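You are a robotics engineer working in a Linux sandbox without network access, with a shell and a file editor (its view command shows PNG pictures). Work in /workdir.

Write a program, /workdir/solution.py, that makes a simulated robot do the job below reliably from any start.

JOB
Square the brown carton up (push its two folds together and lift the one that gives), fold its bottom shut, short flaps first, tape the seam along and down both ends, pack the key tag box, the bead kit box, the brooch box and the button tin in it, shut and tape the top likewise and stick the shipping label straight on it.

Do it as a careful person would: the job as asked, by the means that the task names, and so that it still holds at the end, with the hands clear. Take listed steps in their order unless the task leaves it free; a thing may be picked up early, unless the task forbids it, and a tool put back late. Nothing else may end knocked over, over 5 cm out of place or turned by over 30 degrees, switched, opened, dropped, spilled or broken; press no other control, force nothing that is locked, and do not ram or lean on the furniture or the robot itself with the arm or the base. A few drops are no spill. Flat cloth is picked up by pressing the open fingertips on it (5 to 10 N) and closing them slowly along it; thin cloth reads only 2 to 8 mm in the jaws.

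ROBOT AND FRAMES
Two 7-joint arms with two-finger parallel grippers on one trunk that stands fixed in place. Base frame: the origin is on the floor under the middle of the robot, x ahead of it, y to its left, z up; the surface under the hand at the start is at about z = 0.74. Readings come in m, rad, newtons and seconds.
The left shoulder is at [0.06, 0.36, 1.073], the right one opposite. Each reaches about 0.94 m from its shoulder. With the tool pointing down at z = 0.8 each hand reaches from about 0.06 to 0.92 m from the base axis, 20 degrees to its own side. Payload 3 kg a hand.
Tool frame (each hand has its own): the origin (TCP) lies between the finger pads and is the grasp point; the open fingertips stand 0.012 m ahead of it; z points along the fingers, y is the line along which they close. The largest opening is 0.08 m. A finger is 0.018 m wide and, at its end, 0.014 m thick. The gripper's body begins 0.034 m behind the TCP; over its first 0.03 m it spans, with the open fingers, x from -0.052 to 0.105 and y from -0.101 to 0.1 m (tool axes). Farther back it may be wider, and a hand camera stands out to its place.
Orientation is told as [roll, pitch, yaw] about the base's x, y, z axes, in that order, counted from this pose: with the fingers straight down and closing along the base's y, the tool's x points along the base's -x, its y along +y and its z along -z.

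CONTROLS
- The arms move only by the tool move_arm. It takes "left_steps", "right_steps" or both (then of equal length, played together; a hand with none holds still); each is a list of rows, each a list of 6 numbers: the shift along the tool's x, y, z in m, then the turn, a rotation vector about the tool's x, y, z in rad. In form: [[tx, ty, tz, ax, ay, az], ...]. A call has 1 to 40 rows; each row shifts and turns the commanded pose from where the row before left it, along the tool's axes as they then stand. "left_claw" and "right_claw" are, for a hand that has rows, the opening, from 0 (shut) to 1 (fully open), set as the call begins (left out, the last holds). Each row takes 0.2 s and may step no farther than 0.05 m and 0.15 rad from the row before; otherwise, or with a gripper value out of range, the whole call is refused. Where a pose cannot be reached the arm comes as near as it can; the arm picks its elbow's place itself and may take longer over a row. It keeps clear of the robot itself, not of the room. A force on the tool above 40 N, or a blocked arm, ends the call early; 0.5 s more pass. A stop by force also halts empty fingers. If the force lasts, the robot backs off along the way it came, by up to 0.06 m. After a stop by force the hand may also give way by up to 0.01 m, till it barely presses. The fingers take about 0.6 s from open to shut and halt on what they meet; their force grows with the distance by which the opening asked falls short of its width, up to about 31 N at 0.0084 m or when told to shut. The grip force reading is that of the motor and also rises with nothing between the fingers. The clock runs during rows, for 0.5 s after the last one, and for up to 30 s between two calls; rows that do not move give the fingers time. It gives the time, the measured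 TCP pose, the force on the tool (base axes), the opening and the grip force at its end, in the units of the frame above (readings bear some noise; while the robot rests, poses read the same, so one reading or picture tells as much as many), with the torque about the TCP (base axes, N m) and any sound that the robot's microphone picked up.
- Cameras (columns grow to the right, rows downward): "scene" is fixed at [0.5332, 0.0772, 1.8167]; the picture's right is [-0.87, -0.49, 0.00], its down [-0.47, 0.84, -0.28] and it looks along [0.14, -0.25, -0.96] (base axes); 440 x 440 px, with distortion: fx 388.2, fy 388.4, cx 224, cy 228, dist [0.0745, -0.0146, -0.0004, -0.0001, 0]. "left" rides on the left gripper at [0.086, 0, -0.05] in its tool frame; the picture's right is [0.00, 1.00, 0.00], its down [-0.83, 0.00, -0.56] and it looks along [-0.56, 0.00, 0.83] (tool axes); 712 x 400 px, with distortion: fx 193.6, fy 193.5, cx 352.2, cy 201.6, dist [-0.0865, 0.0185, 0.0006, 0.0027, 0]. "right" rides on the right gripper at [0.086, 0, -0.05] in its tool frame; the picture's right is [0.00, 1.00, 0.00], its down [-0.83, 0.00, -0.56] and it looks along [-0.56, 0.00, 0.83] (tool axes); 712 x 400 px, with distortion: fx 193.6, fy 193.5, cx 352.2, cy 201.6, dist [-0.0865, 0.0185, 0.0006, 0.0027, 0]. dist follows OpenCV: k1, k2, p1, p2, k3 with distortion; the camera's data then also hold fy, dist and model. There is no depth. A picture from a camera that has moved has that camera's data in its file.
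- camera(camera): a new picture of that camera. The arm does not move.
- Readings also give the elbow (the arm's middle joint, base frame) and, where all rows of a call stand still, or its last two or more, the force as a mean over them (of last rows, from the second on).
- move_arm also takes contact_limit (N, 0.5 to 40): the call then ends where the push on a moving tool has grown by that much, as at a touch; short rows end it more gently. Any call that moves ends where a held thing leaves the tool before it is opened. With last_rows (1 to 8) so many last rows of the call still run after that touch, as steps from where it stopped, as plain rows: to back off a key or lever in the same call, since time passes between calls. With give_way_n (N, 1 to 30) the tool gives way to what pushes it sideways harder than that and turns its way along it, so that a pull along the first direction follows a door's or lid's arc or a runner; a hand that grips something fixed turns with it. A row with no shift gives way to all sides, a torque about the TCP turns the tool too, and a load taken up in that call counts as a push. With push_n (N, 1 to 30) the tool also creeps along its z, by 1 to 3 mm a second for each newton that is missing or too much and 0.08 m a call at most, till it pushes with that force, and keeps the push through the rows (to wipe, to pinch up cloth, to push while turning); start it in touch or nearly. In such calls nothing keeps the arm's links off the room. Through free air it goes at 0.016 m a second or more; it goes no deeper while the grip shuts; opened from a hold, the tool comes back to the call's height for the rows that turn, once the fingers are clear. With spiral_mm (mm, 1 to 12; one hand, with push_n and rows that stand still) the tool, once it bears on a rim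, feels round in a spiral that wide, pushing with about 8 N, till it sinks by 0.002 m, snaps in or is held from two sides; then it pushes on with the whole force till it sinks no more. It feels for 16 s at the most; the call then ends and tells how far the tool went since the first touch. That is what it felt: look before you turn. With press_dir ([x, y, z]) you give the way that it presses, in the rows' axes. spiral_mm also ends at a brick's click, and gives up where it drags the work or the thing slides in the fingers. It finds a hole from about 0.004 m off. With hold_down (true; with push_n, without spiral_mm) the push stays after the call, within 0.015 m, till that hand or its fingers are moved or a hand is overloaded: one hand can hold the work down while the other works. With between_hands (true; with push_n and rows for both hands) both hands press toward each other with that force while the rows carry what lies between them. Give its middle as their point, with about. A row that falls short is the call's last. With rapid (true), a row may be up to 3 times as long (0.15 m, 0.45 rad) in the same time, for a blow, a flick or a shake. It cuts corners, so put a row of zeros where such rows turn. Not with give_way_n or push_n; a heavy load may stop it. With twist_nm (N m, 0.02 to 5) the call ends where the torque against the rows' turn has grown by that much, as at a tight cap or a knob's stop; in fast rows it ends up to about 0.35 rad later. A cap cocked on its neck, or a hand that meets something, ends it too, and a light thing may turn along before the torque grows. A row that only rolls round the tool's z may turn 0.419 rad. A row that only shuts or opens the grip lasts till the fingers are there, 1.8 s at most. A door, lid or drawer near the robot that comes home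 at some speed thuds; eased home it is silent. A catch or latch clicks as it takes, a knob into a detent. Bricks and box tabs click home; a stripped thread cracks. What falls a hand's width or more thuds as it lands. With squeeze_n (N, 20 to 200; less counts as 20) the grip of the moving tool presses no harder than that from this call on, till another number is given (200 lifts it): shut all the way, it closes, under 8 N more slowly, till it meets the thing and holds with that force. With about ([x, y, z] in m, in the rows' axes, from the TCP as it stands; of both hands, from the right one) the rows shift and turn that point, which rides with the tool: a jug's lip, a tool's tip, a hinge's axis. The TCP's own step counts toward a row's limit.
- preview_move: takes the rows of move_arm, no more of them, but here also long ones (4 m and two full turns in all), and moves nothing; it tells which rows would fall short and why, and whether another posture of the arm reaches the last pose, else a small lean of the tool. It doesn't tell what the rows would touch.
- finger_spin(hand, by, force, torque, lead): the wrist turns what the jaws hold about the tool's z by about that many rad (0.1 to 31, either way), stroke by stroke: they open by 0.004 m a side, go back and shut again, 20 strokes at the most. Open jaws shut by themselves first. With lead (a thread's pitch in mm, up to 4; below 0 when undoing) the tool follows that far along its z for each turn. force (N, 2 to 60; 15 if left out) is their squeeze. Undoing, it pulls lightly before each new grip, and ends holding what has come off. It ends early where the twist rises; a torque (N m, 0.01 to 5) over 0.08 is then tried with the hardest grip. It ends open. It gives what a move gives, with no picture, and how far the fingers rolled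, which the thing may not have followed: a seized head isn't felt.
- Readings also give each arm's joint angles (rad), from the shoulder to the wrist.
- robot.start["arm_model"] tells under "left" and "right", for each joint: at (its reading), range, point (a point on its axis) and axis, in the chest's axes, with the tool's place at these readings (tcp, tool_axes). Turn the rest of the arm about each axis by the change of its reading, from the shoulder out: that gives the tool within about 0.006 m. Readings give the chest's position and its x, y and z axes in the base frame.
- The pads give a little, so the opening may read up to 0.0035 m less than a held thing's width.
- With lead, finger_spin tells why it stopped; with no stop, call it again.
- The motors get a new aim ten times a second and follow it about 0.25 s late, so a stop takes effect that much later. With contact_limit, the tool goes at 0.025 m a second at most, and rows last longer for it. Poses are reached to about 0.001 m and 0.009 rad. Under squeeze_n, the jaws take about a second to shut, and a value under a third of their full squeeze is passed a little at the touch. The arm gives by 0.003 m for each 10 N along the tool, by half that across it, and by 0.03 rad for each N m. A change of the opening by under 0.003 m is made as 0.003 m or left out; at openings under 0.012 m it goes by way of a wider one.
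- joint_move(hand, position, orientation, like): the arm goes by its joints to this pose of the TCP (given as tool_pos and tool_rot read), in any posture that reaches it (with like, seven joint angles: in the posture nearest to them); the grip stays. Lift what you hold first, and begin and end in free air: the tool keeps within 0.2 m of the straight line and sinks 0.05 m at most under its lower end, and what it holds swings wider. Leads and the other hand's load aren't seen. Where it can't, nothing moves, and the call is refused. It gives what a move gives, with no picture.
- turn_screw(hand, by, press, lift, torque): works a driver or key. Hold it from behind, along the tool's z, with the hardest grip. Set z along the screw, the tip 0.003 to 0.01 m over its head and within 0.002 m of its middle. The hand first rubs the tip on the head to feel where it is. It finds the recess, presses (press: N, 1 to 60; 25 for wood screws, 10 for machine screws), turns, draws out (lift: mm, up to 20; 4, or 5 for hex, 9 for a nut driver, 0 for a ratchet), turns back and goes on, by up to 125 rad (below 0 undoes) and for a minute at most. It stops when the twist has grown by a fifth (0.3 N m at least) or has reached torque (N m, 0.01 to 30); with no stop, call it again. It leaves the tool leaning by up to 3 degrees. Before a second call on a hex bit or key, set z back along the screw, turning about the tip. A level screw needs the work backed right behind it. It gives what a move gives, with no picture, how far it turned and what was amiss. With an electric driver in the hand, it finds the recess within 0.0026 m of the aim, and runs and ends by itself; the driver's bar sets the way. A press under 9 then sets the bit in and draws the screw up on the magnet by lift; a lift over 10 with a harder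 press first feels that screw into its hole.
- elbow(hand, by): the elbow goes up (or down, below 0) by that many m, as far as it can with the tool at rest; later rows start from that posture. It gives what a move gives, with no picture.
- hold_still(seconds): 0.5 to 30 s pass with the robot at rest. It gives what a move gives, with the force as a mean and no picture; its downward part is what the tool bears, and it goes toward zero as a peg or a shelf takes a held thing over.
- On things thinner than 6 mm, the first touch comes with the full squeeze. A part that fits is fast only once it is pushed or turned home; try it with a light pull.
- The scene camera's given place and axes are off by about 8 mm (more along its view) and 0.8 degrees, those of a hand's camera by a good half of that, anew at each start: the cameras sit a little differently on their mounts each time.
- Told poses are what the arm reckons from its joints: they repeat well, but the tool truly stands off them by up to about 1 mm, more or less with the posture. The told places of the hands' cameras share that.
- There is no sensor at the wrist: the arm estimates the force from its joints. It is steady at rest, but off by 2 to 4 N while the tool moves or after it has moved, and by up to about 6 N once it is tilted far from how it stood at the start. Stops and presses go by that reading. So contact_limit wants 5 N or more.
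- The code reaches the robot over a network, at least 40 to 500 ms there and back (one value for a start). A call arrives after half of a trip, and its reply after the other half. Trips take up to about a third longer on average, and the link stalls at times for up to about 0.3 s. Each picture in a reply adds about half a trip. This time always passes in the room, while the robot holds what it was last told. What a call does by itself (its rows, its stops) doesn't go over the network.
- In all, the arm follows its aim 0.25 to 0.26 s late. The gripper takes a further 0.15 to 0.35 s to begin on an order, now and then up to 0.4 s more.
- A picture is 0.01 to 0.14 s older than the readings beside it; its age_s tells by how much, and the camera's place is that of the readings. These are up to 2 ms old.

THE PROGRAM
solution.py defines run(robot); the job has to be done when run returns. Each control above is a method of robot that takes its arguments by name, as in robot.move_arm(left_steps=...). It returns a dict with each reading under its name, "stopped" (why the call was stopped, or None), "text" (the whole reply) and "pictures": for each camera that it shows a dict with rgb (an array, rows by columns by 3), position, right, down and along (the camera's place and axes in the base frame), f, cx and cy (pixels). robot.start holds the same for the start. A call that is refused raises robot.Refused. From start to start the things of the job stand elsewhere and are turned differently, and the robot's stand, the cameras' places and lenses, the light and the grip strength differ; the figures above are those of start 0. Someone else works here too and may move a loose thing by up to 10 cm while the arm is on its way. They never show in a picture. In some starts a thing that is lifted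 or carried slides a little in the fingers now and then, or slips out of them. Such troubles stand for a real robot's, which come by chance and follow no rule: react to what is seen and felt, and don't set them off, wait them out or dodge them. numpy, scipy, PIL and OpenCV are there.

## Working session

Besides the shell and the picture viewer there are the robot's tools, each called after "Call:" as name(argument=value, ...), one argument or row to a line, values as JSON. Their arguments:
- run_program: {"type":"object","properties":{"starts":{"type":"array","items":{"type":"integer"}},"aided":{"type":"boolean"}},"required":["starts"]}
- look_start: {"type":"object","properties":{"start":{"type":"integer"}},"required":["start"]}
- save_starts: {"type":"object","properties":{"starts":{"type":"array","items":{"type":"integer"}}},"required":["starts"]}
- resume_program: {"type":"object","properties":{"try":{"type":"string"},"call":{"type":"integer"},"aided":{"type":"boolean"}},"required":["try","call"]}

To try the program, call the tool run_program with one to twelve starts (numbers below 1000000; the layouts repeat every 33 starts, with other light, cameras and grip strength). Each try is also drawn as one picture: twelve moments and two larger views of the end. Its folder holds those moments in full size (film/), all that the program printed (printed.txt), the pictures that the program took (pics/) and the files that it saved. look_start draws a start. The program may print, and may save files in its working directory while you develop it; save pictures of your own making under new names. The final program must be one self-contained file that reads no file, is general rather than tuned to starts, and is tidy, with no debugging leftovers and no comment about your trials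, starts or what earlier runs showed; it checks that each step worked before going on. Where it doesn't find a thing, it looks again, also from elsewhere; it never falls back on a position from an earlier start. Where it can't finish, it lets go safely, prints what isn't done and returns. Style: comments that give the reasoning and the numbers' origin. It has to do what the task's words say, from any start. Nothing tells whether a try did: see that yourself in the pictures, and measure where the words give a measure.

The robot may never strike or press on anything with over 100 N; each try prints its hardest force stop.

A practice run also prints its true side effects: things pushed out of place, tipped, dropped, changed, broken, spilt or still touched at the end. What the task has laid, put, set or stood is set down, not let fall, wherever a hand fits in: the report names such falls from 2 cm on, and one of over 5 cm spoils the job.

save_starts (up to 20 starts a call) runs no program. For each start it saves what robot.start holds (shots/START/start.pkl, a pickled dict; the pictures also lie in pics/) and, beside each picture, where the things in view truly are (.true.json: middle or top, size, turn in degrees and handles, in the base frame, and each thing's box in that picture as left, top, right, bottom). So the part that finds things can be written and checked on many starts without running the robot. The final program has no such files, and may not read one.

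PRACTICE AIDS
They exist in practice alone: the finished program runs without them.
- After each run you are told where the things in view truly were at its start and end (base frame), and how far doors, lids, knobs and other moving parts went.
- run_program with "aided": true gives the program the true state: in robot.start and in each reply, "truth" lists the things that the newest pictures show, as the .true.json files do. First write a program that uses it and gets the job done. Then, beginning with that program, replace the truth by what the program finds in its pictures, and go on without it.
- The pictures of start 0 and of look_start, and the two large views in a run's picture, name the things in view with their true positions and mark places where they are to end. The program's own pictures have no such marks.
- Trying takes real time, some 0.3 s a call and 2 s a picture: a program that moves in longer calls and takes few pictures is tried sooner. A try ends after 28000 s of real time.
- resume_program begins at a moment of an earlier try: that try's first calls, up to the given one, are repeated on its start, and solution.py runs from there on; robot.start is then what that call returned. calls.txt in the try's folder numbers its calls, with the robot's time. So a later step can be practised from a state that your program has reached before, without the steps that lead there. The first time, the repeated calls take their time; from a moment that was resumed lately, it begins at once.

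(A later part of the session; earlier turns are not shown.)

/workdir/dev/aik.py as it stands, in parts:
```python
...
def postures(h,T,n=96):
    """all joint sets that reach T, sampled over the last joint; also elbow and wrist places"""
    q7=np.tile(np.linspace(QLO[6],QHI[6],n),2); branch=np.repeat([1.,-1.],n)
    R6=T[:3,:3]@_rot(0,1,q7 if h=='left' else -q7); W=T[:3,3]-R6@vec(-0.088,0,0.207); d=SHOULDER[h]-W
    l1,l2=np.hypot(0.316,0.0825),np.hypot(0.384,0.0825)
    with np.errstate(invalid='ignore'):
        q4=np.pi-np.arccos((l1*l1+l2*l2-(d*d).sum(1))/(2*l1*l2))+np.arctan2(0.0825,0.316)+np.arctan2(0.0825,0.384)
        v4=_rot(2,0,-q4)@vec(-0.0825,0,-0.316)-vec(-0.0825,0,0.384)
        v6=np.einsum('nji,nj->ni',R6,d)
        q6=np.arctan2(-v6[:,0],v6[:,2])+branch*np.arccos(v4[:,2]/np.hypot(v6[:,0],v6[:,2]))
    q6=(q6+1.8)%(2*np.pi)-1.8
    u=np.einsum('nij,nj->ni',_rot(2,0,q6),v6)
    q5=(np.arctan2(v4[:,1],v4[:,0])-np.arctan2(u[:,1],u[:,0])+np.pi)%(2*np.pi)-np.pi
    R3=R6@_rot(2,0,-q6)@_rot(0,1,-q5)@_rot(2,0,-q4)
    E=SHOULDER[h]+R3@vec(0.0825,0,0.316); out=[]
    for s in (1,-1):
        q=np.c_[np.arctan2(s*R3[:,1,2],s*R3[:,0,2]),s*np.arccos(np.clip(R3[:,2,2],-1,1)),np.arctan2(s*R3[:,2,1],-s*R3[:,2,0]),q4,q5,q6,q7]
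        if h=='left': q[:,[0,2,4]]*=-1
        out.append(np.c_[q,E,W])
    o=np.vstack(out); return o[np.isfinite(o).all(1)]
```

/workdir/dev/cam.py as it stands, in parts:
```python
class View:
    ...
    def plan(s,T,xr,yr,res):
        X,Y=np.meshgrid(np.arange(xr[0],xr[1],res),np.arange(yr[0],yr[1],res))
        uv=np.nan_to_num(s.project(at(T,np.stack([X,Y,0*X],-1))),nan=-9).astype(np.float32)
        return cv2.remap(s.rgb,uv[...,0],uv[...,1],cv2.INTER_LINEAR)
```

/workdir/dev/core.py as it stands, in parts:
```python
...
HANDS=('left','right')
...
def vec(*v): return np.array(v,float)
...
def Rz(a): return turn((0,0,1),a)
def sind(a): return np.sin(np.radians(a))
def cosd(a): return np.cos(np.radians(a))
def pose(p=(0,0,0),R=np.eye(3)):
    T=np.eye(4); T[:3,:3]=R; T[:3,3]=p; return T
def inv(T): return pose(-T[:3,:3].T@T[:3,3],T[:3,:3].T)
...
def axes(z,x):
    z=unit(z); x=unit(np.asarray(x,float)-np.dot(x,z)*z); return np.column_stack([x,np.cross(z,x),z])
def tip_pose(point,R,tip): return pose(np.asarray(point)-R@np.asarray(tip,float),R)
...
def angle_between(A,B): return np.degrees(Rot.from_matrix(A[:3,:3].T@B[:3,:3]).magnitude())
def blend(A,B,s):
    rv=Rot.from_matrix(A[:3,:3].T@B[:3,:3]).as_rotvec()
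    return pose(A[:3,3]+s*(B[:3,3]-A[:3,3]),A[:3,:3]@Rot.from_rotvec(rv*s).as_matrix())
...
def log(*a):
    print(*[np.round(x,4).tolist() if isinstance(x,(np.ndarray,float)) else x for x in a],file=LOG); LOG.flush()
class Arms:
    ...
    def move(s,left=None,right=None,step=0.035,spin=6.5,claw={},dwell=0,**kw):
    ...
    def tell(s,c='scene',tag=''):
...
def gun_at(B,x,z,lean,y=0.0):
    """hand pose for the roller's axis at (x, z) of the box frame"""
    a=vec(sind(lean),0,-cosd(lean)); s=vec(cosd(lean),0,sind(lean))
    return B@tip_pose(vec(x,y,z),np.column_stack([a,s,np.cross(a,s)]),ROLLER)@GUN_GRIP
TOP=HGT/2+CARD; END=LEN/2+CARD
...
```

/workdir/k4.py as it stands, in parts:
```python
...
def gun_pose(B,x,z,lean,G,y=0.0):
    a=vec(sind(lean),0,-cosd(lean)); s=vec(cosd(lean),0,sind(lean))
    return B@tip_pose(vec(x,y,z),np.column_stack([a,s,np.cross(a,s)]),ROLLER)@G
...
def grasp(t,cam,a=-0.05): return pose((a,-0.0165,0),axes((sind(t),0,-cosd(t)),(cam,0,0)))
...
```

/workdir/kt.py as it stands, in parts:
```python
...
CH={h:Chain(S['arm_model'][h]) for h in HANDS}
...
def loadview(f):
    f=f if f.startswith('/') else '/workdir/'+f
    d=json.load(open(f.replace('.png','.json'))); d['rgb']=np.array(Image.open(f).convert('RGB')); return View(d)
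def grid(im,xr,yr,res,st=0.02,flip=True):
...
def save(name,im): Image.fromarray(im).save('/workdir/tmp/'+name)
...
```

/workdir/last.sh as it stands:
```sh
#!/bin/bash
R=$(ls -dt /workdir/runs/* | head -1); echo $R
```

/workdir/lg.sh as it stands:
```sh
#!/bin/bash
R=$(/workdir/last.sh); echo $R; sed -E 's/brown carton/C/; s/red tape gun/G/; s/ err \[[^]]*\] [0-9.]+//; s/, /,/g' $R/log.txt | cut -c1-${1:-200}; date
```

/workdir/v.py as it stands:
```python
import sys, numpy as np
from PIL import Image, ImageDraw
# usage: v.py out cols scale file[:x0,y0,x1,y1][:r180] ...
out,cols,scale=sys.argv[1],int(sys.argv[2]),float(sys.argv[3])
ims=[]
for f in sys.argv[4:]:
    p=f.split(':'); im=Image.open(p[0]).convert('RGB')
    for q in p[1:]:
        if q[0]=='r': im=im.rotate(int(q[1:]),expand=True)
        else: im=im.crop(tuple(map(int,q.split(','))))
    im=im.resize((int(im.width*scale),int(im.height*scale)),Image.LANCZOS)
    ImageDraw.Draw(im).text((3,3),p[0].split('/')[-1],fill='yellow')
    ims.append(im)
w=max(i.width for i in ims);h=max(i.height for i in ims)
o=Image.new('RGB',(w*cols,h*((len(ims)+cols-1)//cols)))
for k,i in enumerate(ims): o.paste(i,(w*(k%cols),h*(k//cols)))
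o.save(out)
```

```bash
cd /workdir; ./lg.sh 150 | sed 's/ F \[.*//'
```

```text
/workdir/runs/037_start25
#1 t3 L [0.3995,0.5498,1.1001]
----- -72 0.67 -0.22 0.866
#2 t6 jump right [0.5003,-0.5494,1.1001] [-0.407,-0.227,0.0,2.246,0.0,1.121,-0.405] None
#3 t9 jump right [0.7635,-0.5052,0.9825] [-1.206,0.857,1.021,1.812,1.138,0.611,-1.143] None
#4 t11 R [0.7632,-0.5059,0.9326]
      q [-1.175,0.951,0.981,1.787,1.134,0.595,-1.222] [0.2329,-0.595,1.2191]
#5 t12 R [0.7626,-0.506,0.9822]
      q [-1.204,0.852,1.016,1.813,1.143,0.614,-1.145] [0.2209,-0.5838,1.2492]
#6 t15 R [0.7381,-0.4299,1.0836]
      q [-1.285,0.497,1.279,2.023,1.304,0.258,-1.508] [0.184,-0.503,1.3388]
#7 t18 R [0.7107,-0.3457,1.1173]
      q [-1.063,0.229,1.23,1.99,2.073,-0.005,-2.41] [0.1761,-0.4078,1.375]
#8 t21 R [0.6659,-0.2056,1.1172]
      q [1.545,0.195,-1.272,1.981,2.852,-0.014,-2.934] [0.1409,-0.277,1.3779]
#9 t24 R [0.6071,-0.025,1.0936]
      q [1.848,0.894,-1.326,1.805,2.681,-0.244,-2.419] [0.066,-0.0888,1.2549]
#10 t27 R [0.5778,0.0654,0.9849]
      q [1.784,1.522,-1.285,1.424,2.758,-0.571,-2.597] [0.0698,-0.0341,1.0651]
   !! SHORT right [1.777,1.614,-1.293,1.384,2.843,-0.579,-2.594] [0.5766,0.0651,0.9479] [0.5773,0.0652,0.9298] 0.0948
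#11 t29 R [0.5766,0.0651,0.9479]
      q [1.777,1.614,-1.293,1.384,2.843,-0.579,-2.594] [0.073,-0.0359,1.0368]
#12 t33 R [0.6106,-0.0359,1.0406]
      q [1.854,0.939,-1.295,1.927,2.592,-0.073,-2.119] [0.061,-0.08,1.2411]
#13 t34 R [0.6106,-0.0357,1.0907]
----- -72 0.67 -0.22 0.81
#14 t39 jump right [0.5001,-0.5503,1.0999] [-0.4,-0.227,-0.009,2.246,-0.003,1.121,-0.41] None
#15 t42 jump right [0.7624,-0.5062,0.9263] [-1.22,1.026,1.045,1.791,1.035,0.546,-1.185] None
#16 t43 R [0.7626,-0.5055,0.8766]
      q [-1.187,1.121,1.002,1.749,1.023,0.539,-1.255] [0.2382,-0.6161,1.1699]
#17 t45 R [0.7623,-0.5064,0.9266]
      q [-1.22,1.021,1.044,1.794,1.042,0.543,-1.189] [0.227,-0.6091,1.203]
#18 t48 R [0.7378,-0.4306,1.0276]
      q [-1.3,0.792,1.363,2.042,1.18,0.051,-1.604] [0.2009,-0.567,1.283]
#19 t50 R [0.711,-0.3451,1.0613]
      q [-1.189,0.864,1.532,2.238,0.801,-0.565,-1.604] [0.227,-0.5539,1.2759]
#20 t53 R [0.6656,-0.2064,1.0618]
      q [0.623,0.19,-0.337,2.436,0.138,-0.567,-0.304] [0.1871,-0.3029,1.3691]
#21 t56 R [0.6068,-0.0249,1.0385]
      q [1.871,0.899,-1.192,2.251,0.888,-0.305,-0.515] [0.0542,-0.0832,1.2459]
#22 t58 R [0.5776,0.0659,0.9293]
      q [2.091,1.728,-1.372,2.103,0.145,0.134,0.257] [-0.0239,-0.051,1.0077]
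#23 t60 R [0.578,0.0654,0.8742]
      q [2.061,1.728,-1.323,2.046,-0.162,0.161,0.588] [-0.0149,-0.0502,1.003]
#24 t63 R [0.6108,-0.0357,0.9843]
      q [1.82,1.049,-1.337,2.36,-0.113,-0.429,0.649] [0.068,-0.065,1.214]
#25 t64 R [0.6109,-0.0361,1.0347]
----- -80 0.67 -0.28 0.81
#26 t70 jump right [0.4999,-0.5498,1.0999] [-0.403,-0.223,-0.003,2.243,0.0,1.126,-0.403] None
#27 t73 jump right [0.7223,-0.5764,0.9266] [-1.395,1.002,1.087,1.883,1.121,0.496,-1.271] None
#28 t74 R [0.7223,-0.5756,0.8763]
      q [-1.358,1.101,1.037,1.841,1.108,0.492,-1.346] [0.193,-0.639,1.179]
#29 t76 R [0.7221,-0.5766,0.9265]
      q [-1.393,0.997,1.084,1.885,1.124,0.499,-1.272] [0.1831,-0.629,1.2117]
#30 t78 R [0.7079,-0.4988,1.0274]
      q [-1.47,0.843,1.454,2.079,1.34,-0.045,-1.782] [0.166,-0.5931,1.2762]
#31 t81 R [0.6927,-0.4101,1.0613]
      q [-1.321,0.742,1.496,2.332,0.658,-0.569,-1.353] [0.194,-0.551,1.3019]
#32 t84 R [0.6673,-0.2649,1.0619]
      q [0.953,0.218,-0.764,2.47,0.138,-0.571,-0.202] [0.1801,-0.2899,1.3691]
#33 t87 R [0.6346,-0.0773,1.0378]
      q [1.817,0.997,-1.225,2.206,1.087,-0.215,-0.618] [0.0671,-0.0688,1.221]
#34 t90 R [0.6182,0.0155,0.9296]
      q [1.988,1.728,-1.377,2.068,0.155,0.204,0.246] [0.0089,-0.0439,1.0079]
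#35 t91 R [0.6179,0.0159,0.874]
      q [1.958,1.724,-1.316,2.014,-0.101,0.229,0.532] [0.0169,-0.0441,1.0041]
#36 t94 R [0.6369,-0.0894,0.9849]
      q [1.752,1.049,-1.34,2.36,-0.073,-0.367,0.644] [0.088,-0.0668,1.214]
#37 t96 R [0.6368,-0.09,1.0348]
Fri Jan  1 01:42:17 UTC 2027
```

```bash
cd /workdir; cat > kk.py <<'E'
exec(open('/workdir/k4.py').read().split("if __name__")[0])
def tape_path(B,G,l0=-60,l1=80):
    return [gun_pose(B,*p,G) for p in ((END+RR,TOP-0.05,l0),(END+RR,TOP,l0),(END,TOP+RR,-25),(END,TOP+RR,5),(0,TOP+RR,15),(-END,TOP+RR,40),(-END-RR,TOP,l1),(-END-RR,TOP-0.055,l1),(-END-RR-0.005,TOP-0.055,30))]
np.set_printoptions(precision=2)
def follow(h,q,A,B,null=0.0,lam=0.02,ref=None,step=0.01,spin=2,W=np.ones(7)):
    c=CH[h]; n=max(1,int(np.ceil(max(np.linalg.norm(A[:3,3]-B[:3,3])/step,angle_between(A,B)/spin)))); q=np.array(q,float); worst=0
    for i in range(n):
        T=blend(A,B,(i+1)/n)
        for it in range(3):
            M,P,Ax=c.fk(q)
            e=np.r_[T[:3,3]-M[:3,3],0.3*Rot.from_matrix(T[:3,:3]@M[:3,:3].T).as_rotvec()]
            J=np.vstack([np.cross(Ax,M[:3,3]-P).T,0.3*Ax.T])*W
            Jp=J.T@np.linalg.inv(J@J.T+lam**2*np.eye(6)); dq=Jp@e
            if null: dq=dq+null*(np.eye(7)-np.linalg.pinv(J)@J)@(ref-q)
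            q=np.clip(q+dq*W,c.lo,c.hi)
        worst=max(worst,np.linalg.norm(e))
    return q,worst
E
cat > k8.py <<'E'
exec(open('/workdir/kk.py').read())
import re
L=[np.array(eval(re.search(r'q (\[[^\]]*\])',l).group(1))) for l in open('/workdir/runs/037_start25/log.txt') if ' q ' in l]
G=grasp(28,1,-0.042)
for k,(psi,x,y,z) in enumerate(((-72,0.67,-0.22,0.866),(-72,0.67,-0.22,0.81))):
    P=tape_path(pose((x,y,z),Rz(psi)),G); Q=L[9*k:9*k+9]
    for i in range(8):
        q,w=follow('right',Q[i],P[i],P[i+1],lam=0.005); print(Q[i+1],q-Q[i+1],'%.4f'%w)
E
python3 k8.py
```

```text
[-1.2   0.85  1.02  1.81  1.14  0.61 -1.15] [-0.  0.  0.  0. -0. -0.  0.] 0.0000
[-1.28  0.5   1.28  2.02  1.3   0.26 -1.51] [-0.    0.01  0.01 -0.   -0.   -0.01 -0.  ] 0.0000
[-1.06  0.23  1.23  1.99  2.07 -0.01 -2.41] [ 0.02 -0.01 -0.02  0.    0.01  0.   -0.  ] 0.0001
[ 1.54  0.2  -1.27  1.98  2.85 -0.01 -2.93] [-0.26 -0.08  0.2  -0.04  0.01 -0.03 -0.57] 0.1804
[ 1.85  0.89 -1.33  1.8   2.68 -0.24 -2.42] [ 0.    0.01 -0.04 -0.02  0.18  0.   -0.19] 0.0063
[ 1.78  1.52 -1.28  1.42  2.76 -0.57 -2.6 ] [-0.02 -0.06  0.09  0.02 -0.18 -0.    0.13] 0.0067
[ 1.78  1.61 -1.29  1.38  2.84 -0.58 -2.59] [-0.02  0.02  0.04 -0.02 -0.05  0.    0.06] 0.0075
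[ 1.85  0.94 -1.29  1.93  2.59 -0.07 -2.12] [-0.02 -0.03 -0.02 -0.04  0.26 -0.02 -0.3 ] 0.0017
[-1.22  1.02  1.04  1.79  1.04  0.54 -1.19] [-0.    0.    0.   -0.   -0.   -0.   -0.01] 0.0000
[-1.3   0.79  1.36  2.04  1.18  0.05 -1.6 ] [-0.    0.01  0.   -0.    0.   -0.01 -0.01] 0.0000
[-1.19  0.86  1.53  2.24  0.8  -0.56 -1.6 ] [ 0.01  0.1   0.05 -0.03  0.08 -0.01 -0.15] 0.0225
[ 0.62  0.19 -0.34  2.44  0.14 -0.57 -0.3 ] [-1.28  0.21  1.48 -0.07  0.5  -0.01 -0.72] 0.0486
[ 1.87  0.9  -1.19  2.25  0.89 -0.3  -0.52] [-0.33 -0.27  0.43 -0.15  0.38 -0.27 -0.62] 0.0261
[ 2.09  1.73 -1.37  2.1   0.14  0.13  0.26] [ 0.02 -0.    0.01 -0.02  0.4   0.03 -0.31] 0.0395
[ 2.06  1.73 -1.32  2.05 -0.16  0.16  0.59] [ 0.02 -0.    0.01  0.01  0.23 -0.01 -0.18] 0.0241
[ 1.82  1.05 -1.34  2.36 -0.11 -0.43  0.65] [ 0.    0.   -0.01  0.   -0.02  0.    0.02] 0.0000
```

```bash
cd /workdir; cat > dev/plan.py <<'E'
Q_LO=vec(-2.862,-1.728,-2.862,0.105,-2.862,-0.576,-3.648); Q_HI=vec(2.862,1.728,2.862,3.037,2.862,3.124,2.077)
SHOULDER={'left':vec(0.06,0.36,1.073),'right':vec(0.06,-0.36,1.073)}
MIRROR={'left':vec(-1,1,-1,1,-1,1,-1),'right':np.ones(7)}
LINKS=np.array([(0,0,0),(0,0,0),(0,0,0.316),(0.0825,0,0),(-0.0825,0,0.384),(0,0,0),(-0.088,0,0.107)])
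def spin_about(k,a):
    i,j=(k+1)%3,(k+2)%3
    R=np.zeros(np.shape(a)+(3,3)); R[...,k,k]=1; R[...,i,i]=R[...,j,j]=np.cos(a); R[...,j,i]=np.sin(a); R[...,i,j]=-np.sin(a); return R
def chain(h,Q):
    R=np.eye(3)[None]; p=np.tile(SHOULDER[h],(len(Q),1)); P=[]; A=[]
    for i in range(7):
        k=1 if i%2 else 2
        p=p+R@LINKS[i]; R=R@spin_about(k,Q[:,i]*MIRROR[h][i]); P.append(p); A.append(R[:,:,k]*MIRROR[h][i])
    return R,p+R[:,:,2]*0.1,np.stack(P,1),np.stack(A,1)
def postures(h,T,n=48):
    q7=np.tile(np.linspace(Q_LO[6],Q_HI[6],n),2); branch=np.repeat([1.,-1.],n)
    R6=T[:3,:3]@spin_about(2,-q7*MIRROR[h][6]); d=SHOULDER[h]-T[:3,3]+R6@vec(-0.088,0,0.207)
    l1,l2=np.hypot(0.316,0.0825),np.hypot(0.384,0.0825)
    with np.errstate(invalid='ignore'):
        q4=np.pi-np.arccos((l1*l1+l2*l2-(d*d).sum(1))/(2*l1*l2))+np.arctan2(0.0825,0.316)+np.arctan2(0.0825,0.384)
        v4=spin_about(1,-q4)@vec(-0.0825,0,-0.316)-LINKS[4]
        v6=np.einsum('nji,nj->ni',R6,d)
        q6=np.arctan2(-v6[:,0],v6[:,2])+branch*np.arccos(v4[:,2]/np.hypot(v6[:,0],v6[:,2]))
    q6=(q6+1.8)%(2*np.pi)-1.8
    u=np.einsum('nij,nj->ni',spin_about(1,q6),v6)
    q5=(np.arctan2(v4[:,1],v4[:,0])-np.arctan2(u[:,1],u[:,0])+np.pi)%(2*np.pi)-np.pi
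    z=R6@spin_about(1,-q6)@spin_about(2,-q5)@spin_about(1,-q4)
    Q=np.vstack([np.c_[np.arctan2(s*z[:,1,2],s*z[:,0,2]),s*np.arccos(np.clip(z[:,2,2],-1,1)),np.arctan2(s*z[:,2,1],-s*z[:,2,0]),q4,q5,q6,q7*MIRROR[h][6]] for s in (1,-1)])*MIRROR[h]
    return Q[np.isfinite(Q).all(1)]
def freedom(h,Q,P):
    m=np.minimum(Q-Q_LO,Q_HI-Q); m[:,3]=np.minimum(m[:,3],Q[:,3]-0.6)
    E,W=P[:,3],P[:,4]
    return np.c_[m,5*(np.hypot(E[:,0],E[:,1])-0.2),5*(E[:,2]-0.88),5*(W[:,2]-0.82),5*(np.hypot(W[:,0],W[:,1])-0.25)]
def densify(path,step=0.02,spin=4):
    out=[path[0]]
    for A,B in zip(path,path[1:]):
        n=max(1,int(np.ceil(max(np.linalg.norm(A[:3,3]-B[:3,3])/step,angle_between(A,B)/spin))))
        out+=[blend(A,B,(i+1)/n) for i in range(n)]
    return out
def rehearse(h,Q,path,trace=None):
    Q=np.array(Q,float).reshape(-1,7); worst=np.full(len(Q),9.)
    for T in densify(path):
        before=Q
        for _ in range(2):
            R,p,P,A=chain(h,Q); D=T[:3,:3]@R.transpose(0,2,1)
            e=np.c_[T[:3,3]-p,0.15*(D[:,2,1]-D[:,1,2]),0.15*(D[:,0,2]-D[:,2,0]),0.15*(D[:,1,0]-D[:,0,1])]
            J=np.concatenate([np.cross(A,p[:,None]-P),0.3*A],2)
            Q=Q+(J@np.linalg.solve(J.transpose(0,2,1)@J+2.5e-5*np.eye(6),e[...,None]))[...,0]
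        F=np.c_[freedom(h,Q,P),2*(0.5-np.abs(Q-before).max(1)),1-250*np.linalg.norm(e,axis=1)]
        worst=np.minimum(worst,F.min(1))
        if trace is not None: trace.append((Q[0],P[0],F[0],T))
    return worst,Q
def best_posture(h,path):
    Q=postures(h,path[0])
    if not len(Q): return -9,None
    Q=Q[freedom(h,Q,chain(h,Q)[2]).min(1)>-0.1]
    if not len(Q): return -8,None
    w,_=rehearse(h,Q,path); return w.max(),Q[w.argmax()]
E
cat > kk.py <<'E'
import os; os.chdir('/workdir/tmp')
exec(open('/workdir/dev/core.py').read()); exec(open('/workdir/dev/plan.py').read())
np.set_printoptions(precision=2,suppress=True,linewidth=170)
def gun_pose(B,x,z,lean,G,y=0.0):
    a=vec(sind(lean),0,-cosd(lean)); s=vec(cosd(lean),0,sind(lean))
    return B@tip_pose(vec(x,y,z),np.column_stack([a,s,np.cross(a,s)]),ROLLER)@G
def grasp(t,cam,a=-0.042): return pose((a,-0.0165,0),axes((sind(t),0,-cosd(t)),(cam,0,0)))
def show(h,q,path,every=4):
    tr=[]; rehearse(h,q,path,tr)
    for q,P,F,T in tr[::every]+tr[-1:]: print(q,'E',P[3],'W',P[4],'tcp',T[:3,3],'%.2f@%d'%(F.min(),F.argmin()+1))
E
cat > k9.py <<'E'
exec(open('/workdir/kk.py').read())
import time
q=vec(0.3,0.5,-0.4,1.8,0.6,1.2,0.5)
for h in HANDS:
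    R,p,P,A=chain(h,q[None]); T=pose(p[0],R[0]); Q=postures(h,T); print(np.abs(chain(h,Q)[1]-p).max(),np.abs(chain(h,Q)[0]-R).max())
print(chain('left',vec(0.213, 0.178, 0.134, 1.894, -0.026, 1.07, 0.358)[None])[:2])
def phases(B,G,l0=-60,l1=80):
    g=lambda *p: gun_pose(B,*p,G)
    return [[g(END+RR+0.03,TOP-0.03,l0),g(END+RR,TOP-0.05,l0),g(END+RR,TOP,l0),g(END+RR,TOP+0.03,l0)],
      [g(END,TOP+RR+0.03,0),g(END,TOP+RR,0),g(0,TOP+RR,15),g(-END,TOP+RR,30),g(-END,TOP+RR+0.03,30)],
      [g(-END-RR,TOP+0.02,l1),g(-END-RR,TOP-0.055,l1),g(-END-RR-0.005,TOP-0.055,30),g(-END-RR-0.03,TOP,30)]]
for name,G in (('G1',grasp(23,-1)),('G2',grasp(28,1))):
  print(name)
  for psi in (-45,-60,-75,-90):
    for x,y in ((0.62,-0.2),(0.67,-0.28),(0.67,-0.2)):
        print(psi,x,y,' | '.join(' '.join('%5.2f'%best_posture('right',P)[0] for P in phases(pose((x,y,z),Rz(psi)),G)) for z in (0.866,0.794)))
E
time python3 k9.py
```

```text
4.440892098500626e-16 5.551115123125783e-16
4.440892098500626e-16 5.551115123125783e-16
(array([[[-1., -0.,  0.],
        [-0.,  1., -0.],
        [-0., -0., -1.]]]), array([[0.63, 0.16, 1.05]]))
G1
-45 0.62 -0.2 -0.01  0.22  0.08 |  0.00  0.11 -0.05
-45 0.67 -0.28 -9.00  0.03 -0.11 | -9.00  0.19 -0.29
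-45 0.67 -0.2 -5.84  0.24  0.04 | -9.00  0.16 -0.12
-60 0.62 -0.2  0.09  0.40  0.14 |  0.23  0.27  0.14
-60 0.67 -0.28 -0.02  0.10  0.23 | -0.00  0.21  0.08
-60 0.67 -0.2  0.04  0.24  0.35 |  0.12  0.26  0.23
-75 0.62 -0.2  0.32  0.55  0.44 |  0.48  0.32  0.46
-75 0.67 -0.28  0.10  0.52  0.58 |  0.23  0.31  0.45
-75 0.67 -0.2  0.20  0.55  0.65 |  0.36  0.33  0.61
-90 0.62 -0.2  0.74  0.56  0.77 |  0.71  0.32  0.59
-90 0.67 -0.28  0.40  0.55  0.61 |  0.55  0.33  0.59
-90 0.67 -0.2  0.78  0.55  0.59 |  0.74  0.33  0.55
G2
-45 0.62 -0.2  0.45  0.20  0.03 |  0.35  0.08  0.01
-45 0.67 -0.28 -9.00  0.09  0.01 | -9.00  0.11 -0.14
-45 0.67 -0.2 -9.00  0.30  0.19 | -9.00  0.21  0.02
-60 0.62 -0.2  0.84  0.58  0.11 |  0.76  0.38  0.11
-60 0.67 -0.28  0.56  0.48  0.32 |  0.46  0.14  0.23
-60 0.67 -0.2  0.70  0.28  0.36 |  0.63  0.28  0.27
-75 0.62 -0.2  0.90  0.64  0.44 |  0.82  0.48  0.44
-75 0.67 -0.28  0.89  0.45  0.45 |  0.75  0.47  0.43
-75 0.67 -0.2  0.82  0.73  0.58 |  0.79  0.49  0.40
-90 0.62 -0.2  0.65  0.57  0.63 |  0.70  0.48  0.46
-90 0.67 -0.28  0.90  0.64  0.52 |  0.84  0.49  0.55
-90 0.67 -0.2  0.82  0.60  0.60 |  0.82  0.49  0.44
real	0m1.842s
user	0m1.970s
sys	0m0.048s
```

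```bash
cd /workdir; cat > k10.py <<'E'
exec(open('/workdir/kk.py').read())
def whole(B,G,la,lb,l0=-60,l1=80):
    g=lambda *p: gun_pose(B,*p,G)
    return [g(END+RR+0.03,TOP-0.03,l0),g(END+RR,TOP-0.05,l0),g(END+RR,TOP,l0),g(END,TOP+RR,la),g(-END,TOP+RR,lb),g(-END-RR,TOP,l1),g(-END-RR,TOP-0.055,l1),g(-END-RR-0.005,TOP-0.055,30)]
if __name__=='__main__':
 for name,G in (('G1',grasp(23,-1)),('G2',grasp(28,1))):
  print(name)
  for psi in (-75,-82,-90,-98):
    for x,y in ((0.62,-0.2),(0.62,-0.28),(0.68,-0.2),(0.68,-0.28)):
        print(psi,x,y,' | '.join(' '.join('%5.2f'%best_posture('right',whole(pose((x,y,z),Rz(psi)),G,*l))[0] for l in ((-20,0),(-20,40),(10,10),(30,40))) for z in (0.866,0.794)))
E
time python3 k10.py
```

```text
G1
-75 0.62 -0.2 -0.07 -0.16 -0.12 -0.14 | -0.00 -0.00 -0.02 -0.02
-75 0.62 -0.28 -0.81 -0.81 -0.73 -0.80 | -0.80 -0.80 -0.80 -0.79
-75 0.68 -0.2 -0.10 -0.10 -0.10 -0.10 | -0.68 -0.67 -0.68 -0.65
-75 0.68 -0.28 -0.80 -0.80 -0.80 -0.79 | -0.71 -0.71 -0.72 -0.71
-82 0.62 -0.2  0.21  0.17  0.20  0.17 |  0.06  0.06  0.06  0.06
-82 0.62 -0.28 -0.05  0.01  0.00 -0.02 | -0.02 -0.02 -0.04 -0.04
-82 0.68 -0.2  0.16  0.16  0.16  0.15 |  0.07  0.07  0.07  0.07
-82 0.68 -0.28 -0.07 -0.07 -0.08 -0.09 | -0.60 -0.59 -0.60 -0.56
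-90 0.62 -0.2  0.07  0.03  0.05  0.03 | -0.07 -0.07 -0.07 -0.07
-90 0.62 -0.28  0.20  0.18  0.18  0.18 |  0.07  0.07  0.07  0.07
-90 0.68 -0.2  0.07  0.07  0.07  0.07 | -0.09 -0.09 -0.09 -0.09
-90 0.68 -0.28  0.19  0.19  0.19  0.19 |  0.07  0.07  0.07  0.07
-98 0.62 -0.2 -0.03 -0.03 -0.03 -0.03 | -0.16 -0.16 -0.16 -0.16
-98 0.62 -0.28  0.07  0.04  0.04  0.04 | -0.06 -0.06 -0.06 -0.06
-98 0.68 -0.2 -0.05 -0.05 -0.05 -0.05 | -1.32 -1.36 -1.33 -1.34
-98 0.68 -0.28  0.06  0.06  0.06  0.06 | -0.09 -0.09 -0.09 -0.09
G2
-75 0.62 -0.2 -0.45 -0.68 -0.45 -0.61 | -0.79 -0.74 -0.77 -0.71
-75 0.62 -0.28 -0.45 -0.40 -0.45 -0.45 | -0.76 -0.71 -0.76 -0.70
-75 0.68 -0.2 -0.76 -0.77 -0.50 -0.72 | -0.74 -0.75 -0.75 -0.76
-75 0.68 -0.28 -0.67 -0.66 -0.67 -0.64 | -0.75 -0.76 -0.74 -0.75
-82 0.62 -0.2 -0.05 -0.05 -0.05 -0.10 |  0.08  0.08  0.08  0.08
-82 0.62 -0.28 -0.43 -0.43 -0.45 -0.42 | -0.75 -0.70 -0.72 -0.67
-82 0.68 -0.2 -0.02 -0.02 -0.02 -0.02 | -0.00 -0.00 -0.00 -0.00
-82 0.68 -0.28 -0.67 -0.67 -0.66 -0.69 | -0.44 -0.43 -0.44 -0.41
-90 0.62 -0.2  0.19  0.17  0.18  0.17 |  0.04  0.04  0.04  0.04
-90 0.62 -0.28 -0.03 -0.01 -0.01 -0.01 |  0.09  0.09  0.09  0.09
-90 0.68 -0.2  0.20  0.20  0.20  0.20 |  0.05  0.05  0.05  0.05
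-90 0.68 -0.28  0.00  0.00  0.00  0.00 |  0.03  0.03  0.03  0.03
-98 0.62 -0.2  0.06  0.02  0.02  0.02 | -0.07 -0.07 -0.07 -0.07
-98 0.62 -0.28  0.19  0.16  0.18  0.18 |  0.05  0.05  0.05  0.05
-98 0.68 -0.2  0.03  0.03  0.03  0.03 | -0.08 -0.08 -0.08 -0.08
-98 0.68 -0.28  0.18  0.18  0.18  0.18 |  0.03  0.03  0.03  0.03
real	0m10.807s
user	0m10.952s
sys	0m0.036s
```

```bash
cd /workdir; tail -26 runs/034_start4/calls.txt | tr '\n' ';'; cat > dev/e25.py <<'E'
def run(robot):
    b=Arms(robot); b.strict=False
    B=pose((0.6215,-0.1535,0.866))
    b.move(right=gun_at(B,-END-RR-0.02,TOP-0.06,52),step=0.005); b.tell('left')
    for l in (44,38,33,28,23,18):
        b.move(right=gun_at(B,-END-RR-0.03,TOP-0.06,l),spin=2); b.tell('left')
    for d in (0.025,0.02,0.015,0.01):
        b.move(right=gun_at(B,-END-RR-d,TOP-0.06,25),spin=2,step=0.003); b.tell('left')
E
cat dev/core.py dev/e25.py > solution.py
```

```text
222 387.1 s move_arm;223 388.8 s move_arm;224 390.2 s move_arm;225 391.7 s move_arm;226 392.6 s move_arm;227 393.3 s move_arm;228 394.1 s move_arm;229 395.0 s move_arm;230 396.0 s move_arm;231 396.9 s move_arm;232 397.9 s move_arm;233 398.8 s move_arm;234 398.8 s camera;235 400.0 s move_arm;236 401.0 s move_arm;237 401.9 s move_arm;238 402.9 s move_arm;239 403.8 s move_arm;240 404.8 s move_arm;241 407.9 s move_arm;242 407.9 s camera;243 409.3 s move_arm;244 410.7 s move_arm;245 414.7 s move_arm;246 414.7 s camera;247 414.8 s camera;
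```

Call:
resume_program(
  try="034_start4",
  call=233,
  aided=true,
)

```text
start 4: the program ran to its end; ended at 414 s after 22 calls; force stops 0; side effects: order carton front bottom is still touched; order tape gun is still touched; picture: runs/038_start4/film.png
truly, at the start (base frame, m): brown carton middle [0.578, -0.154, 0.742], turned -99.0 degrees; key tag box middle [0.502, 0.026, 0.754], turned -16.0 degrees; brown carton inside top [0.533, -0.147, 0.818], turned -99.0 degrees; bead kit box middle [0.46, 0.125, 0.757], turned -90.0 degrees; brooch box middle [0.652, 0.025, 0.756], turned 80.0 degrees; button tin middle [0.568, 0.123, 0.754], turned 123.0 degrees; shipping label middle [0.746, 0.017, 0.815], turned -105.0 degrees; brown carton back wall middle [0.554, -0.302, 0.751], turned to 178.0 degrees (shut 90.0, open 0.0); brown carton back top flap middle [0.642, -0.316, 0.751], turned to 0.0 degrees (shut 90.0, open 0.0); brown carton back bottom flap middle [0.467, -0.288, 0.751], turned to 0.0 degrees (shut 90.0, open 0.0); brown carton front top flap middle [0.665, -0.168, 0.742], turned to 0.0 degrees (shut 90.0, open 0.0); brown carton left wall middle [0.583, -0.119, 0.748], turned to 2.0 degrees (shut 90.0, open 0.0); brown carton front bottom flap middle [0.49, -0.14, 0.742], turned to 0.0 degrees (shut 90.0, open 0.0); brown carton left top flap middle [0.667, -0.132, 0.748], turned to 0.0 degrees (shut 90.0, open 0.0); label feeder middle [0.771, 0.01, 0.777], turned -105.0 degrees; red tape gun middle [0.596, -0.574, 0.769], turned 10.0 degrees
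truly, at the end (base frame, m): brown carton middle [0.621, -0.076, 0.866], turned -180.0 degrees; key tag box middle [0.502, 0.026, 0.754], turned -16.0 degrees; brown carton inside top [0.621, -0.153, 0.911], turned -180.0 degrees; bead kit box middle [0.46, 0.125, 0.757], turned -90.0 degrees; brooch box middle [0.652, 0.025, 0.756], turned 80.0 degrees; button tin middle [0.568, 0.123, 0.754], turned 123.0 degrees; shipping label middle [0.746, 0.017, 0.815], turned -105.0 degrees; brown carton front bottom flap middle [0.621, -0.115, 0.917], turned to 89.9 degrees (shut 90.0, open 0.0); red tape gun middle [0.467, -0.155, 1.007], turned -10.0 degrees; brown carton right bottom flap middle [0.548, -0.154, 0.913], turned to 89.7 degrees (shut 90.0, open 0.0); brown carton back bottom flap middle [0.622, -0.192, 0.918], turned to 89.1 degrees (shut 90.0, open 0.0); brown carton left bottom flap middle [0.695, -0.153, 0.913], turned to 89.8 degrees (shut 90.0, open 0.0); brown carton right wall middle [0.51, -0.154, 0.866], turned to 90.0 degrees (shut 90.0, open 0.0); brown carton back wall middle [0.622, -0.23, 0.866], turned to 90.0 degrees (shut 90.0, open 0.0); brown carton front top flap middle [0.621, -0.077, 0.778], turned to 0.7 degrees (shut 90.0, open 0.0); brown carton left wall middle [0.733, -0.153, 0.866], turned to 90.0 degrees (shut 90.0, open 0.0)
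truly, parts that move: brown carton back wall turns from 90 (shut) to 0 (open) degrees: 178 at the start, 90 to 178 on the way, 90 at the end; brown carton back top flap turns from 90 (shut) to 0 (open) degrees: 0 at the start, 0 to 0 on the way, 0 at the end; brown carton back bottom flap turns from 90 (shut) to 0 (open) degrees: 0 at the start, 0 to 89.1 on the way, 89.1 at the end; brown carton front top flap turns from 90 (shut) to 0 (open) degrees: 0 at the start, 0 to 0.7 on the way, 0.7 at the end; brown carton left wall turns from 90 (shut) to 0 (open) degrees: 2 at the start, 2 to 90 on the way, 90 at the end; brown carton front bottom flap turns from 90 (shut) to 0 (open) degrees: 0 at the start, 0 to 89.9 on the way, 89.9 at the end; brown carton left top flap turns from 90 (shut) to 0 (open) degrees: 0 at the start, 0 to 0 on the way, 0 at the end; brown carton right bottom flap turns from 90 (shut) to 0 (open) degrees: 89.7 at the start, 89.7 to 89.7 on the way, 89.7 at the end
```

```bash
cd /workdir; ./lg.sh 170 | sed 's/TRUTH.* G /   G /'; R=$(./last.sh); python3 v.py tmp/a.png 4 1 $(for f in $R/pics/*_left.png; do echo $f:380,0,712,400; done)
```

```text
/workdir/runs/038_start4
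#1 t400 R [0.3472,-0.1539,1.0038] F [-0.8,0.4,-4.6] T [0.08,0.11,-0.07] w 0.0231 24.3
     G [0.398,-0.156,0.981] yaw -6.0 tilt 88 ribo=90 riwa=90
#3 t402 R [0.3577,-0.1542,1.0206] F [-1.4,2.1,-3.5] T [-0.18,0.04,-0.19] w 0.0231 25.2
     G [0.405,-0.156,0.991] yaw -7.0 tilt 87 ribo=90 riwa=90
#5 t403 R [0.3746,-0.1539,1.0312] F [-0.7,1.1,-3.2] T [-0.04,0.11,-0.19] w 0.0231 25.3
     G [0.419,-0.156,0.997] yaw -8.0 tilt 87 ribo=90 riwa=90
#7 t405 R [0.3902,-0.154,1.0385] F [-2.4,2.1,-3.6] T [-0.23,0.0,-0.42] w 0.0231 24.9
     G [0.431,-0.156,1.0] yaw -9.0 tilt 87 ribo=90 riwa=90
#9 t406 R [0.4062,-0.1546,1.0454] F [-0.5,0.1,-4.0] T [0.0,0.01,-0.08] w 0.0231 24.9
     G [0.444,-0.157,1.004] yaw -10.0 tilt 86 ribo=90 riwa=90
#11 t407 R [0.4217,-0.1543,1.0498] F [-1.6,1.7,-4.1] T [0.03,-0.04,-0.22] w 0.0228 24.8
     G [0.457,-0.157,1.005] yaw -12.0 tilt 86 ribo=90 riwa=90
#13 t408 R [0.4389,-0.1544,1.0534] F [-1.9,0.9,-4.2] T [-0.03,-0.04,-0.24] w 0.0224 24.9
     G [0.471,-0.157,1.007] yaw -14.0 tilt 86 ribo=90 riwa=90
#15 t410 R [0.4204,-0.1541,1.0478] F [0.0,1.0,-3.7] T [0.03,0.09,0.06] w 0.0224 24.8
     G [0.457,-0.156,1.005] yaw -10.0 tilt 86 ribo=90 riwa=90
#17 t412 R [0.4258,-0.154,1.0481] F [-1.0,0.7,-3.3] T [-0.14,-0.03,-0.21] w 0.0224 25.1
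     G [0.463,-0.156,1.005] yaw -11.0 tilt 86 ribo=90 riwa=90
#19 t413 R [0.4281,-0.1539,1.0496] F [-7.3,1.8,0.5] T [-0.07,0.36,-0.18] w 0.0224 24.8
     G [0.465,-0.156,1.006] yaw -10.0 tilt 86 ribo=90 rito=1 riwa=90
#21 t414 R [0.432,-0.1538,1.0511] F [-12.2,1.0,7.2] T [-0.11,0.6,-0.24] w 0.0231 25.1
     G [0.467,-0.155,1.007] yaw -10.0 tilt 87 ribo=90 riwa=90
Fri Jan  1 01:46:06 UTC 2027
```

View /workdir/tmp/a.png

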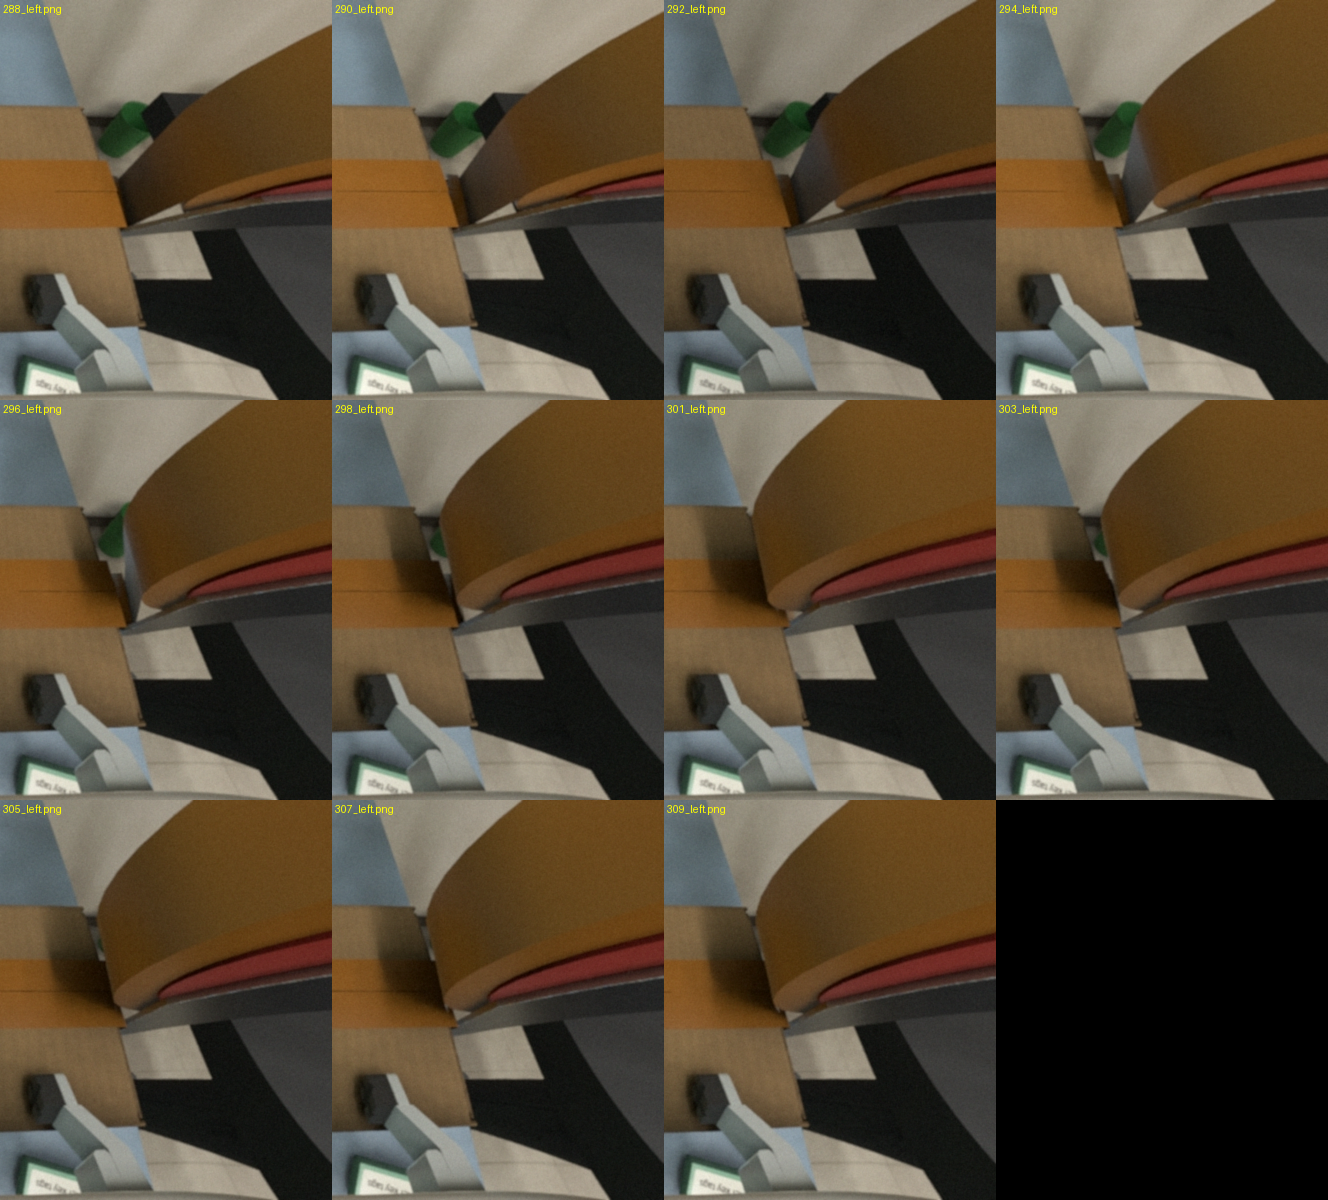

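```bash
cd /workdir; sed -E 's/brown carton/C/; s/red tape gun/G/; s/ err \[[^]]*\] [0-9.]+//; s/, /,/g' runs/033_start4/log.txt | sed -E 's/babo.* C /C /; s/ fr.* G / G /; s/ribo.*//' | cut -c1-150; grep -c . runs/033_start4/solution.py; tail -17 runs/033_start4/solution.py
```

```text
#1 t373 R [0.3662,-0.154,1.0719] F [-0.9,0.2,-5.2] T [0.0,0.08,-0.2] w 0.0221 24.3
#2 t377 jump left [0.5499,0.0998,1.0499] [0.283,0.04,0.208,2.077,-0.009,1.021,-1.075] None
#3 t379 L [0.7604,0.0398,0.9907] F [-0.5,-0.2,-1.2] T [-0.08,-0.2,-0.01] w 0.0799 0.1
  TRUTH#4  C [0.621,-0.077,0.866] yaw -180.0 tilt 90 G [0.417,-0.155,1.051] yaw -5.0 tilt 87
#5 t382 L [0.5997,0.0998,1.0494] F [-0.1,-1.3,-0.9] T [0.0,-0.26,-0.1] w 0.0799 0.0
#6 t388 L [0.6017,-0.0908,0.9742] F [-2.7,0.0,2.8] T [0.08,-0.14,0.17] w 0.0598 0.1
[0.489,0.457,0.108,1.848,1.349,0.737,1.117]
#7 t390 L [0.6021,-0.0912,0.9327] F [-3.0,-1.5,9.7] T [0.18,-0.09,0.27] w 0.0598 0.0
  TRUTH#8  C [0.621,-0.077,0.866] yaw -180.0 tilt 90 G [0.417,-0.155,1.051] yaw -5.0 tilt 87 
#9 t391 R [0.3743,-0.1532,1.0637] F [-4.0,1.4,-4.1] T [-0.02,0.36,-0.21] w 0.0221 25.1
  TRUTH#10  C [0.624,-0.077,0.866] yaw -179.0 tilt 90 G [0.425,-0.154,1.042] yaw -5.0 tilt 87 
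#11 t392 R [0.3745,-0.1531,1.0381] F [-3.3,2.4,-3.8] T [-0.01,0.46,-0.08] w 0.0221 25.2
  TRUTH#12  C [0.624,-0.077,0.866] yaw -179.0 tilt 90 G [0.426,-0.155,1.016] yaw -5.0 tilt 87 
[1.55,-1.403,-1.161,2.85,1.895,-0.211,-0.792]
#13 t394 R [0.3753,-0.1529,1.0083] F [-2.5,2.1,-2.8] T [-0.06,0.2,-0.04] w 0.0221 25.1
  TRUTH#14  C [0.625,-0.077,0.866] yaw -179.0 tilt 90 G [0.426,-0.154,0.986] yaw -5.0 tilt 87 
[1.538,-1.339,-1.269,2.848,1.936,-0.117,-0.927]
#15 t396 R [0.395,-0.153,1.0249] F [-1.0,1.2,-4.2] T [0.01,0.04,-0.28] w 0.0221 25.0
  TRUTH#16  C [0.625,-0.077,0.866] yaw -179.0 tilt 90 G [0.443,-0.154,0.996] yaw -5.0 tilt 87 
#17 t398 R [0.4191,-0.1527,1.0379] F [-4.1,1.5,-2.1] T [-0.18,0.17,-0.29] w 0.0221 25.0
   >> heard: snap
  TRUTH#18  C [0.629,-0.078,0.866] yaw -178.0 tilt 90 G [0.462,-0.154,1.002] yaw -7.0 tilt 87 
#19 t400 R [0.4439,-0.1526,1.0474] F [-4.9,1.6,-0.8] T [-0.02,0.18,-0.18] w 0.0221 24.5
  TRUTH#20  C [0.638,-0.077,0.866] yaw -177.0 tilt 90 G [0.482,-0.154,1.007] yaw -9.0 tilt 86 
#21 t402 R [0.4226,-0.1533,1.0471] F [-0.6,1.4,-2.4] T [0.0,0.06,-0.06] w 0.0221 24.7
  TRUTH#22  C [0.638,-0.077,0.866] yaw -177.0 tilt 90 G [0.461,-0.155,1.006] yaw -9.0 tilt 86 
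#23 t403 R [0.4033,-0.1529,1.0465] F [-0.8,0.6,-2.1] T [0.06,0.1,-0.05] w 0.0221 25.6
  TRUTH#24  C [0.638,-0.077,0.866] yaw -177.0 tilt 90 G [0.441,-0.154,1.006] yaw -9.0 tilt 86 
  TRUTH#25  C [0.638,-0.077,0.866] yaw -177.0 tilt 90 G [0.441,-0.154,1.006] yaw -9.0 tilt 86 
170
    return B@tip_pose(vec(x,y,TOP+z),axes(vec(0,-cosd(tilt),-sind(tilt)),(0,0,1)),(-0.009,0,0.012))
def run(robot):
    b=Arms(robot); b.strict=False
    B=pose((0.6215,-0.1535,0.866))
    b.move(right=gun_at(B,-END-RR-0.005,TOP+0.003,50),step=0.01,spin=3)
    b.jump('left',pose((0.55,0.1,1.05),Rz(-90)@R0),like=(0,0.3,0,1.8,0,1.2,-1.5))
    b.move(left=pose((0.76,0.04,0.99),Rz(-140)@R0)); b.tell('left')
    b.move(left=pose((0.6,0.1,1.05),Rz(-90)@R0))
    b.move(left=hold_side(B,-0.02,0.04),claw={'left':0.06}); log(b.joints('left'))
    b.move(left=hold_side(B,-0.02,-0.005),step=0.008); b.tell('left')
    b.move(right=gun_at(B,-END-RR+0.004,TOP-0.005,50),step=0.005); b.tell('left')
    b.move(right=gun_at(B,-END-RR+0.004,TOP-0.03,50),step=0.005); b.tell('left'); log(b.joints('right'))
    b.move(right=gun_at(B,-END-RR+0.004,TOP-0.06,50),step=0.005); b.tell('left'); log(b.joints('right'))
    for l in (42,34,26):
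        b.move(right=gun_at(B,-END-RR+0.002,TOP-0.06,l),spin=1.5); b.tell('left')
    b.move(right=gun_at(B,-END-RR-0.02,TOP-0.06,26),step=0.004); b.tell('left')
    b.move(right=gun_at(B,-END-RR-0.04,TOP-0.06,26),step=0.004); b.tell('left'); b.tell('scene')
```

```bash
cd /workdir; ls runs/028_start4/pics runs/029_start4/pics runs/030_start4/pics runs/031_start4/pics | grep png | tr '\n' ' '; ls runs/00*/pics | grep right.png | tr '\n' ' '
```

```text
203_scene.png 205_scene.png 207_scene.png 209_scene.png 211_scene.png 214_scene.png 215_right.png 219_scene.png 220_right.png 227_left.png 231_left.png 233_left.png 235_left.png 237_left.png 239_left.png 241_left.png 243_left.png 244_scene.png 245_right.png 219_scene.png 220_right.png 225_scene.png 228_left.png 231_left.png 233_left.png 236_left.png 238_left.png 240_left.png 242_left.png 244_left.png 245_scene.png 246_right.png 000_right.png 000_right.png 002_right.png 004_right.png 007_right.png 010_right.png 012_right.png 015_right.png 017_right.png 020_right.png 022_right.png 000_right.png 110_right.png 113_right.png 115_right.png 000_right.png 004_right.png 012_right.png 023_right.png 000_right.png 023_right.png 000_right.png 030_right.png ls: cannot access 'runs/029_start4/pics': No such file or directory
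```

```bash
cd /workdir; grep -n "red tape gun" runs/031_start4/log.txt | head -3 | cut -c1-400; cat > t3.py <<'E'
exec(open('/workdir/kt.py').read())
v=loadview('runs/031_start4/pics/220_right.png'); print(v.p)
G=pose((0.596,-0.574,0.769),Rz(10))
ims=[grid(v.plan(G@pose((0,0,z)),(-0.17,0.19),(-0.1,0.1),0.0004),(-0.17,0.19),(-0.1,0.1),0.0004) for z in (0.025,)]
save('a.png',np.vstack(ims))
E
python3 t3.py; python3 v.py tmp/b.png 2 1 runs/031_start4/pics/220_right.png runs/031_start4/pics/231_left.png runs/031_start4/pics/238_left.png runs/031_start4/pics/244_left.png
```

```text
4:  TRUTH#3  babo=48 bato=2 bawa=93 brown carton [0.619, -0.075, 0.866] yaw -177.0 tilt 90 frbo=48 lebo=90 red tape gun [0.596, -0.574, 0.769] yaw 10.0 tilt 0 ribo=89 rito=1 riwa=87
5:  TRUTH#4  babo=48 bato=2 bawa=93 brown carton [0.619, -0.075, 0.866] yaw -177.0 tilt 90 frbo=48 lebo=90 red tape gun [0.596, -0.574, 0.769] yaw 10.0 tilt 0 ribo=89 rito=1 riwa=87
11:  TRUTH#9  babo=48 bawa=93 brown carton [0.619, -0.075, 0.866] yaw -177.0 tilt 90 frbo=48 frto=2 lebo=90 red tape gun [0.596, -0.572, 0.968] yaw 10.0 tilt 1 ribo=89 rito=1 riwa=87
[ 0.464 -0.449  1.103]
```

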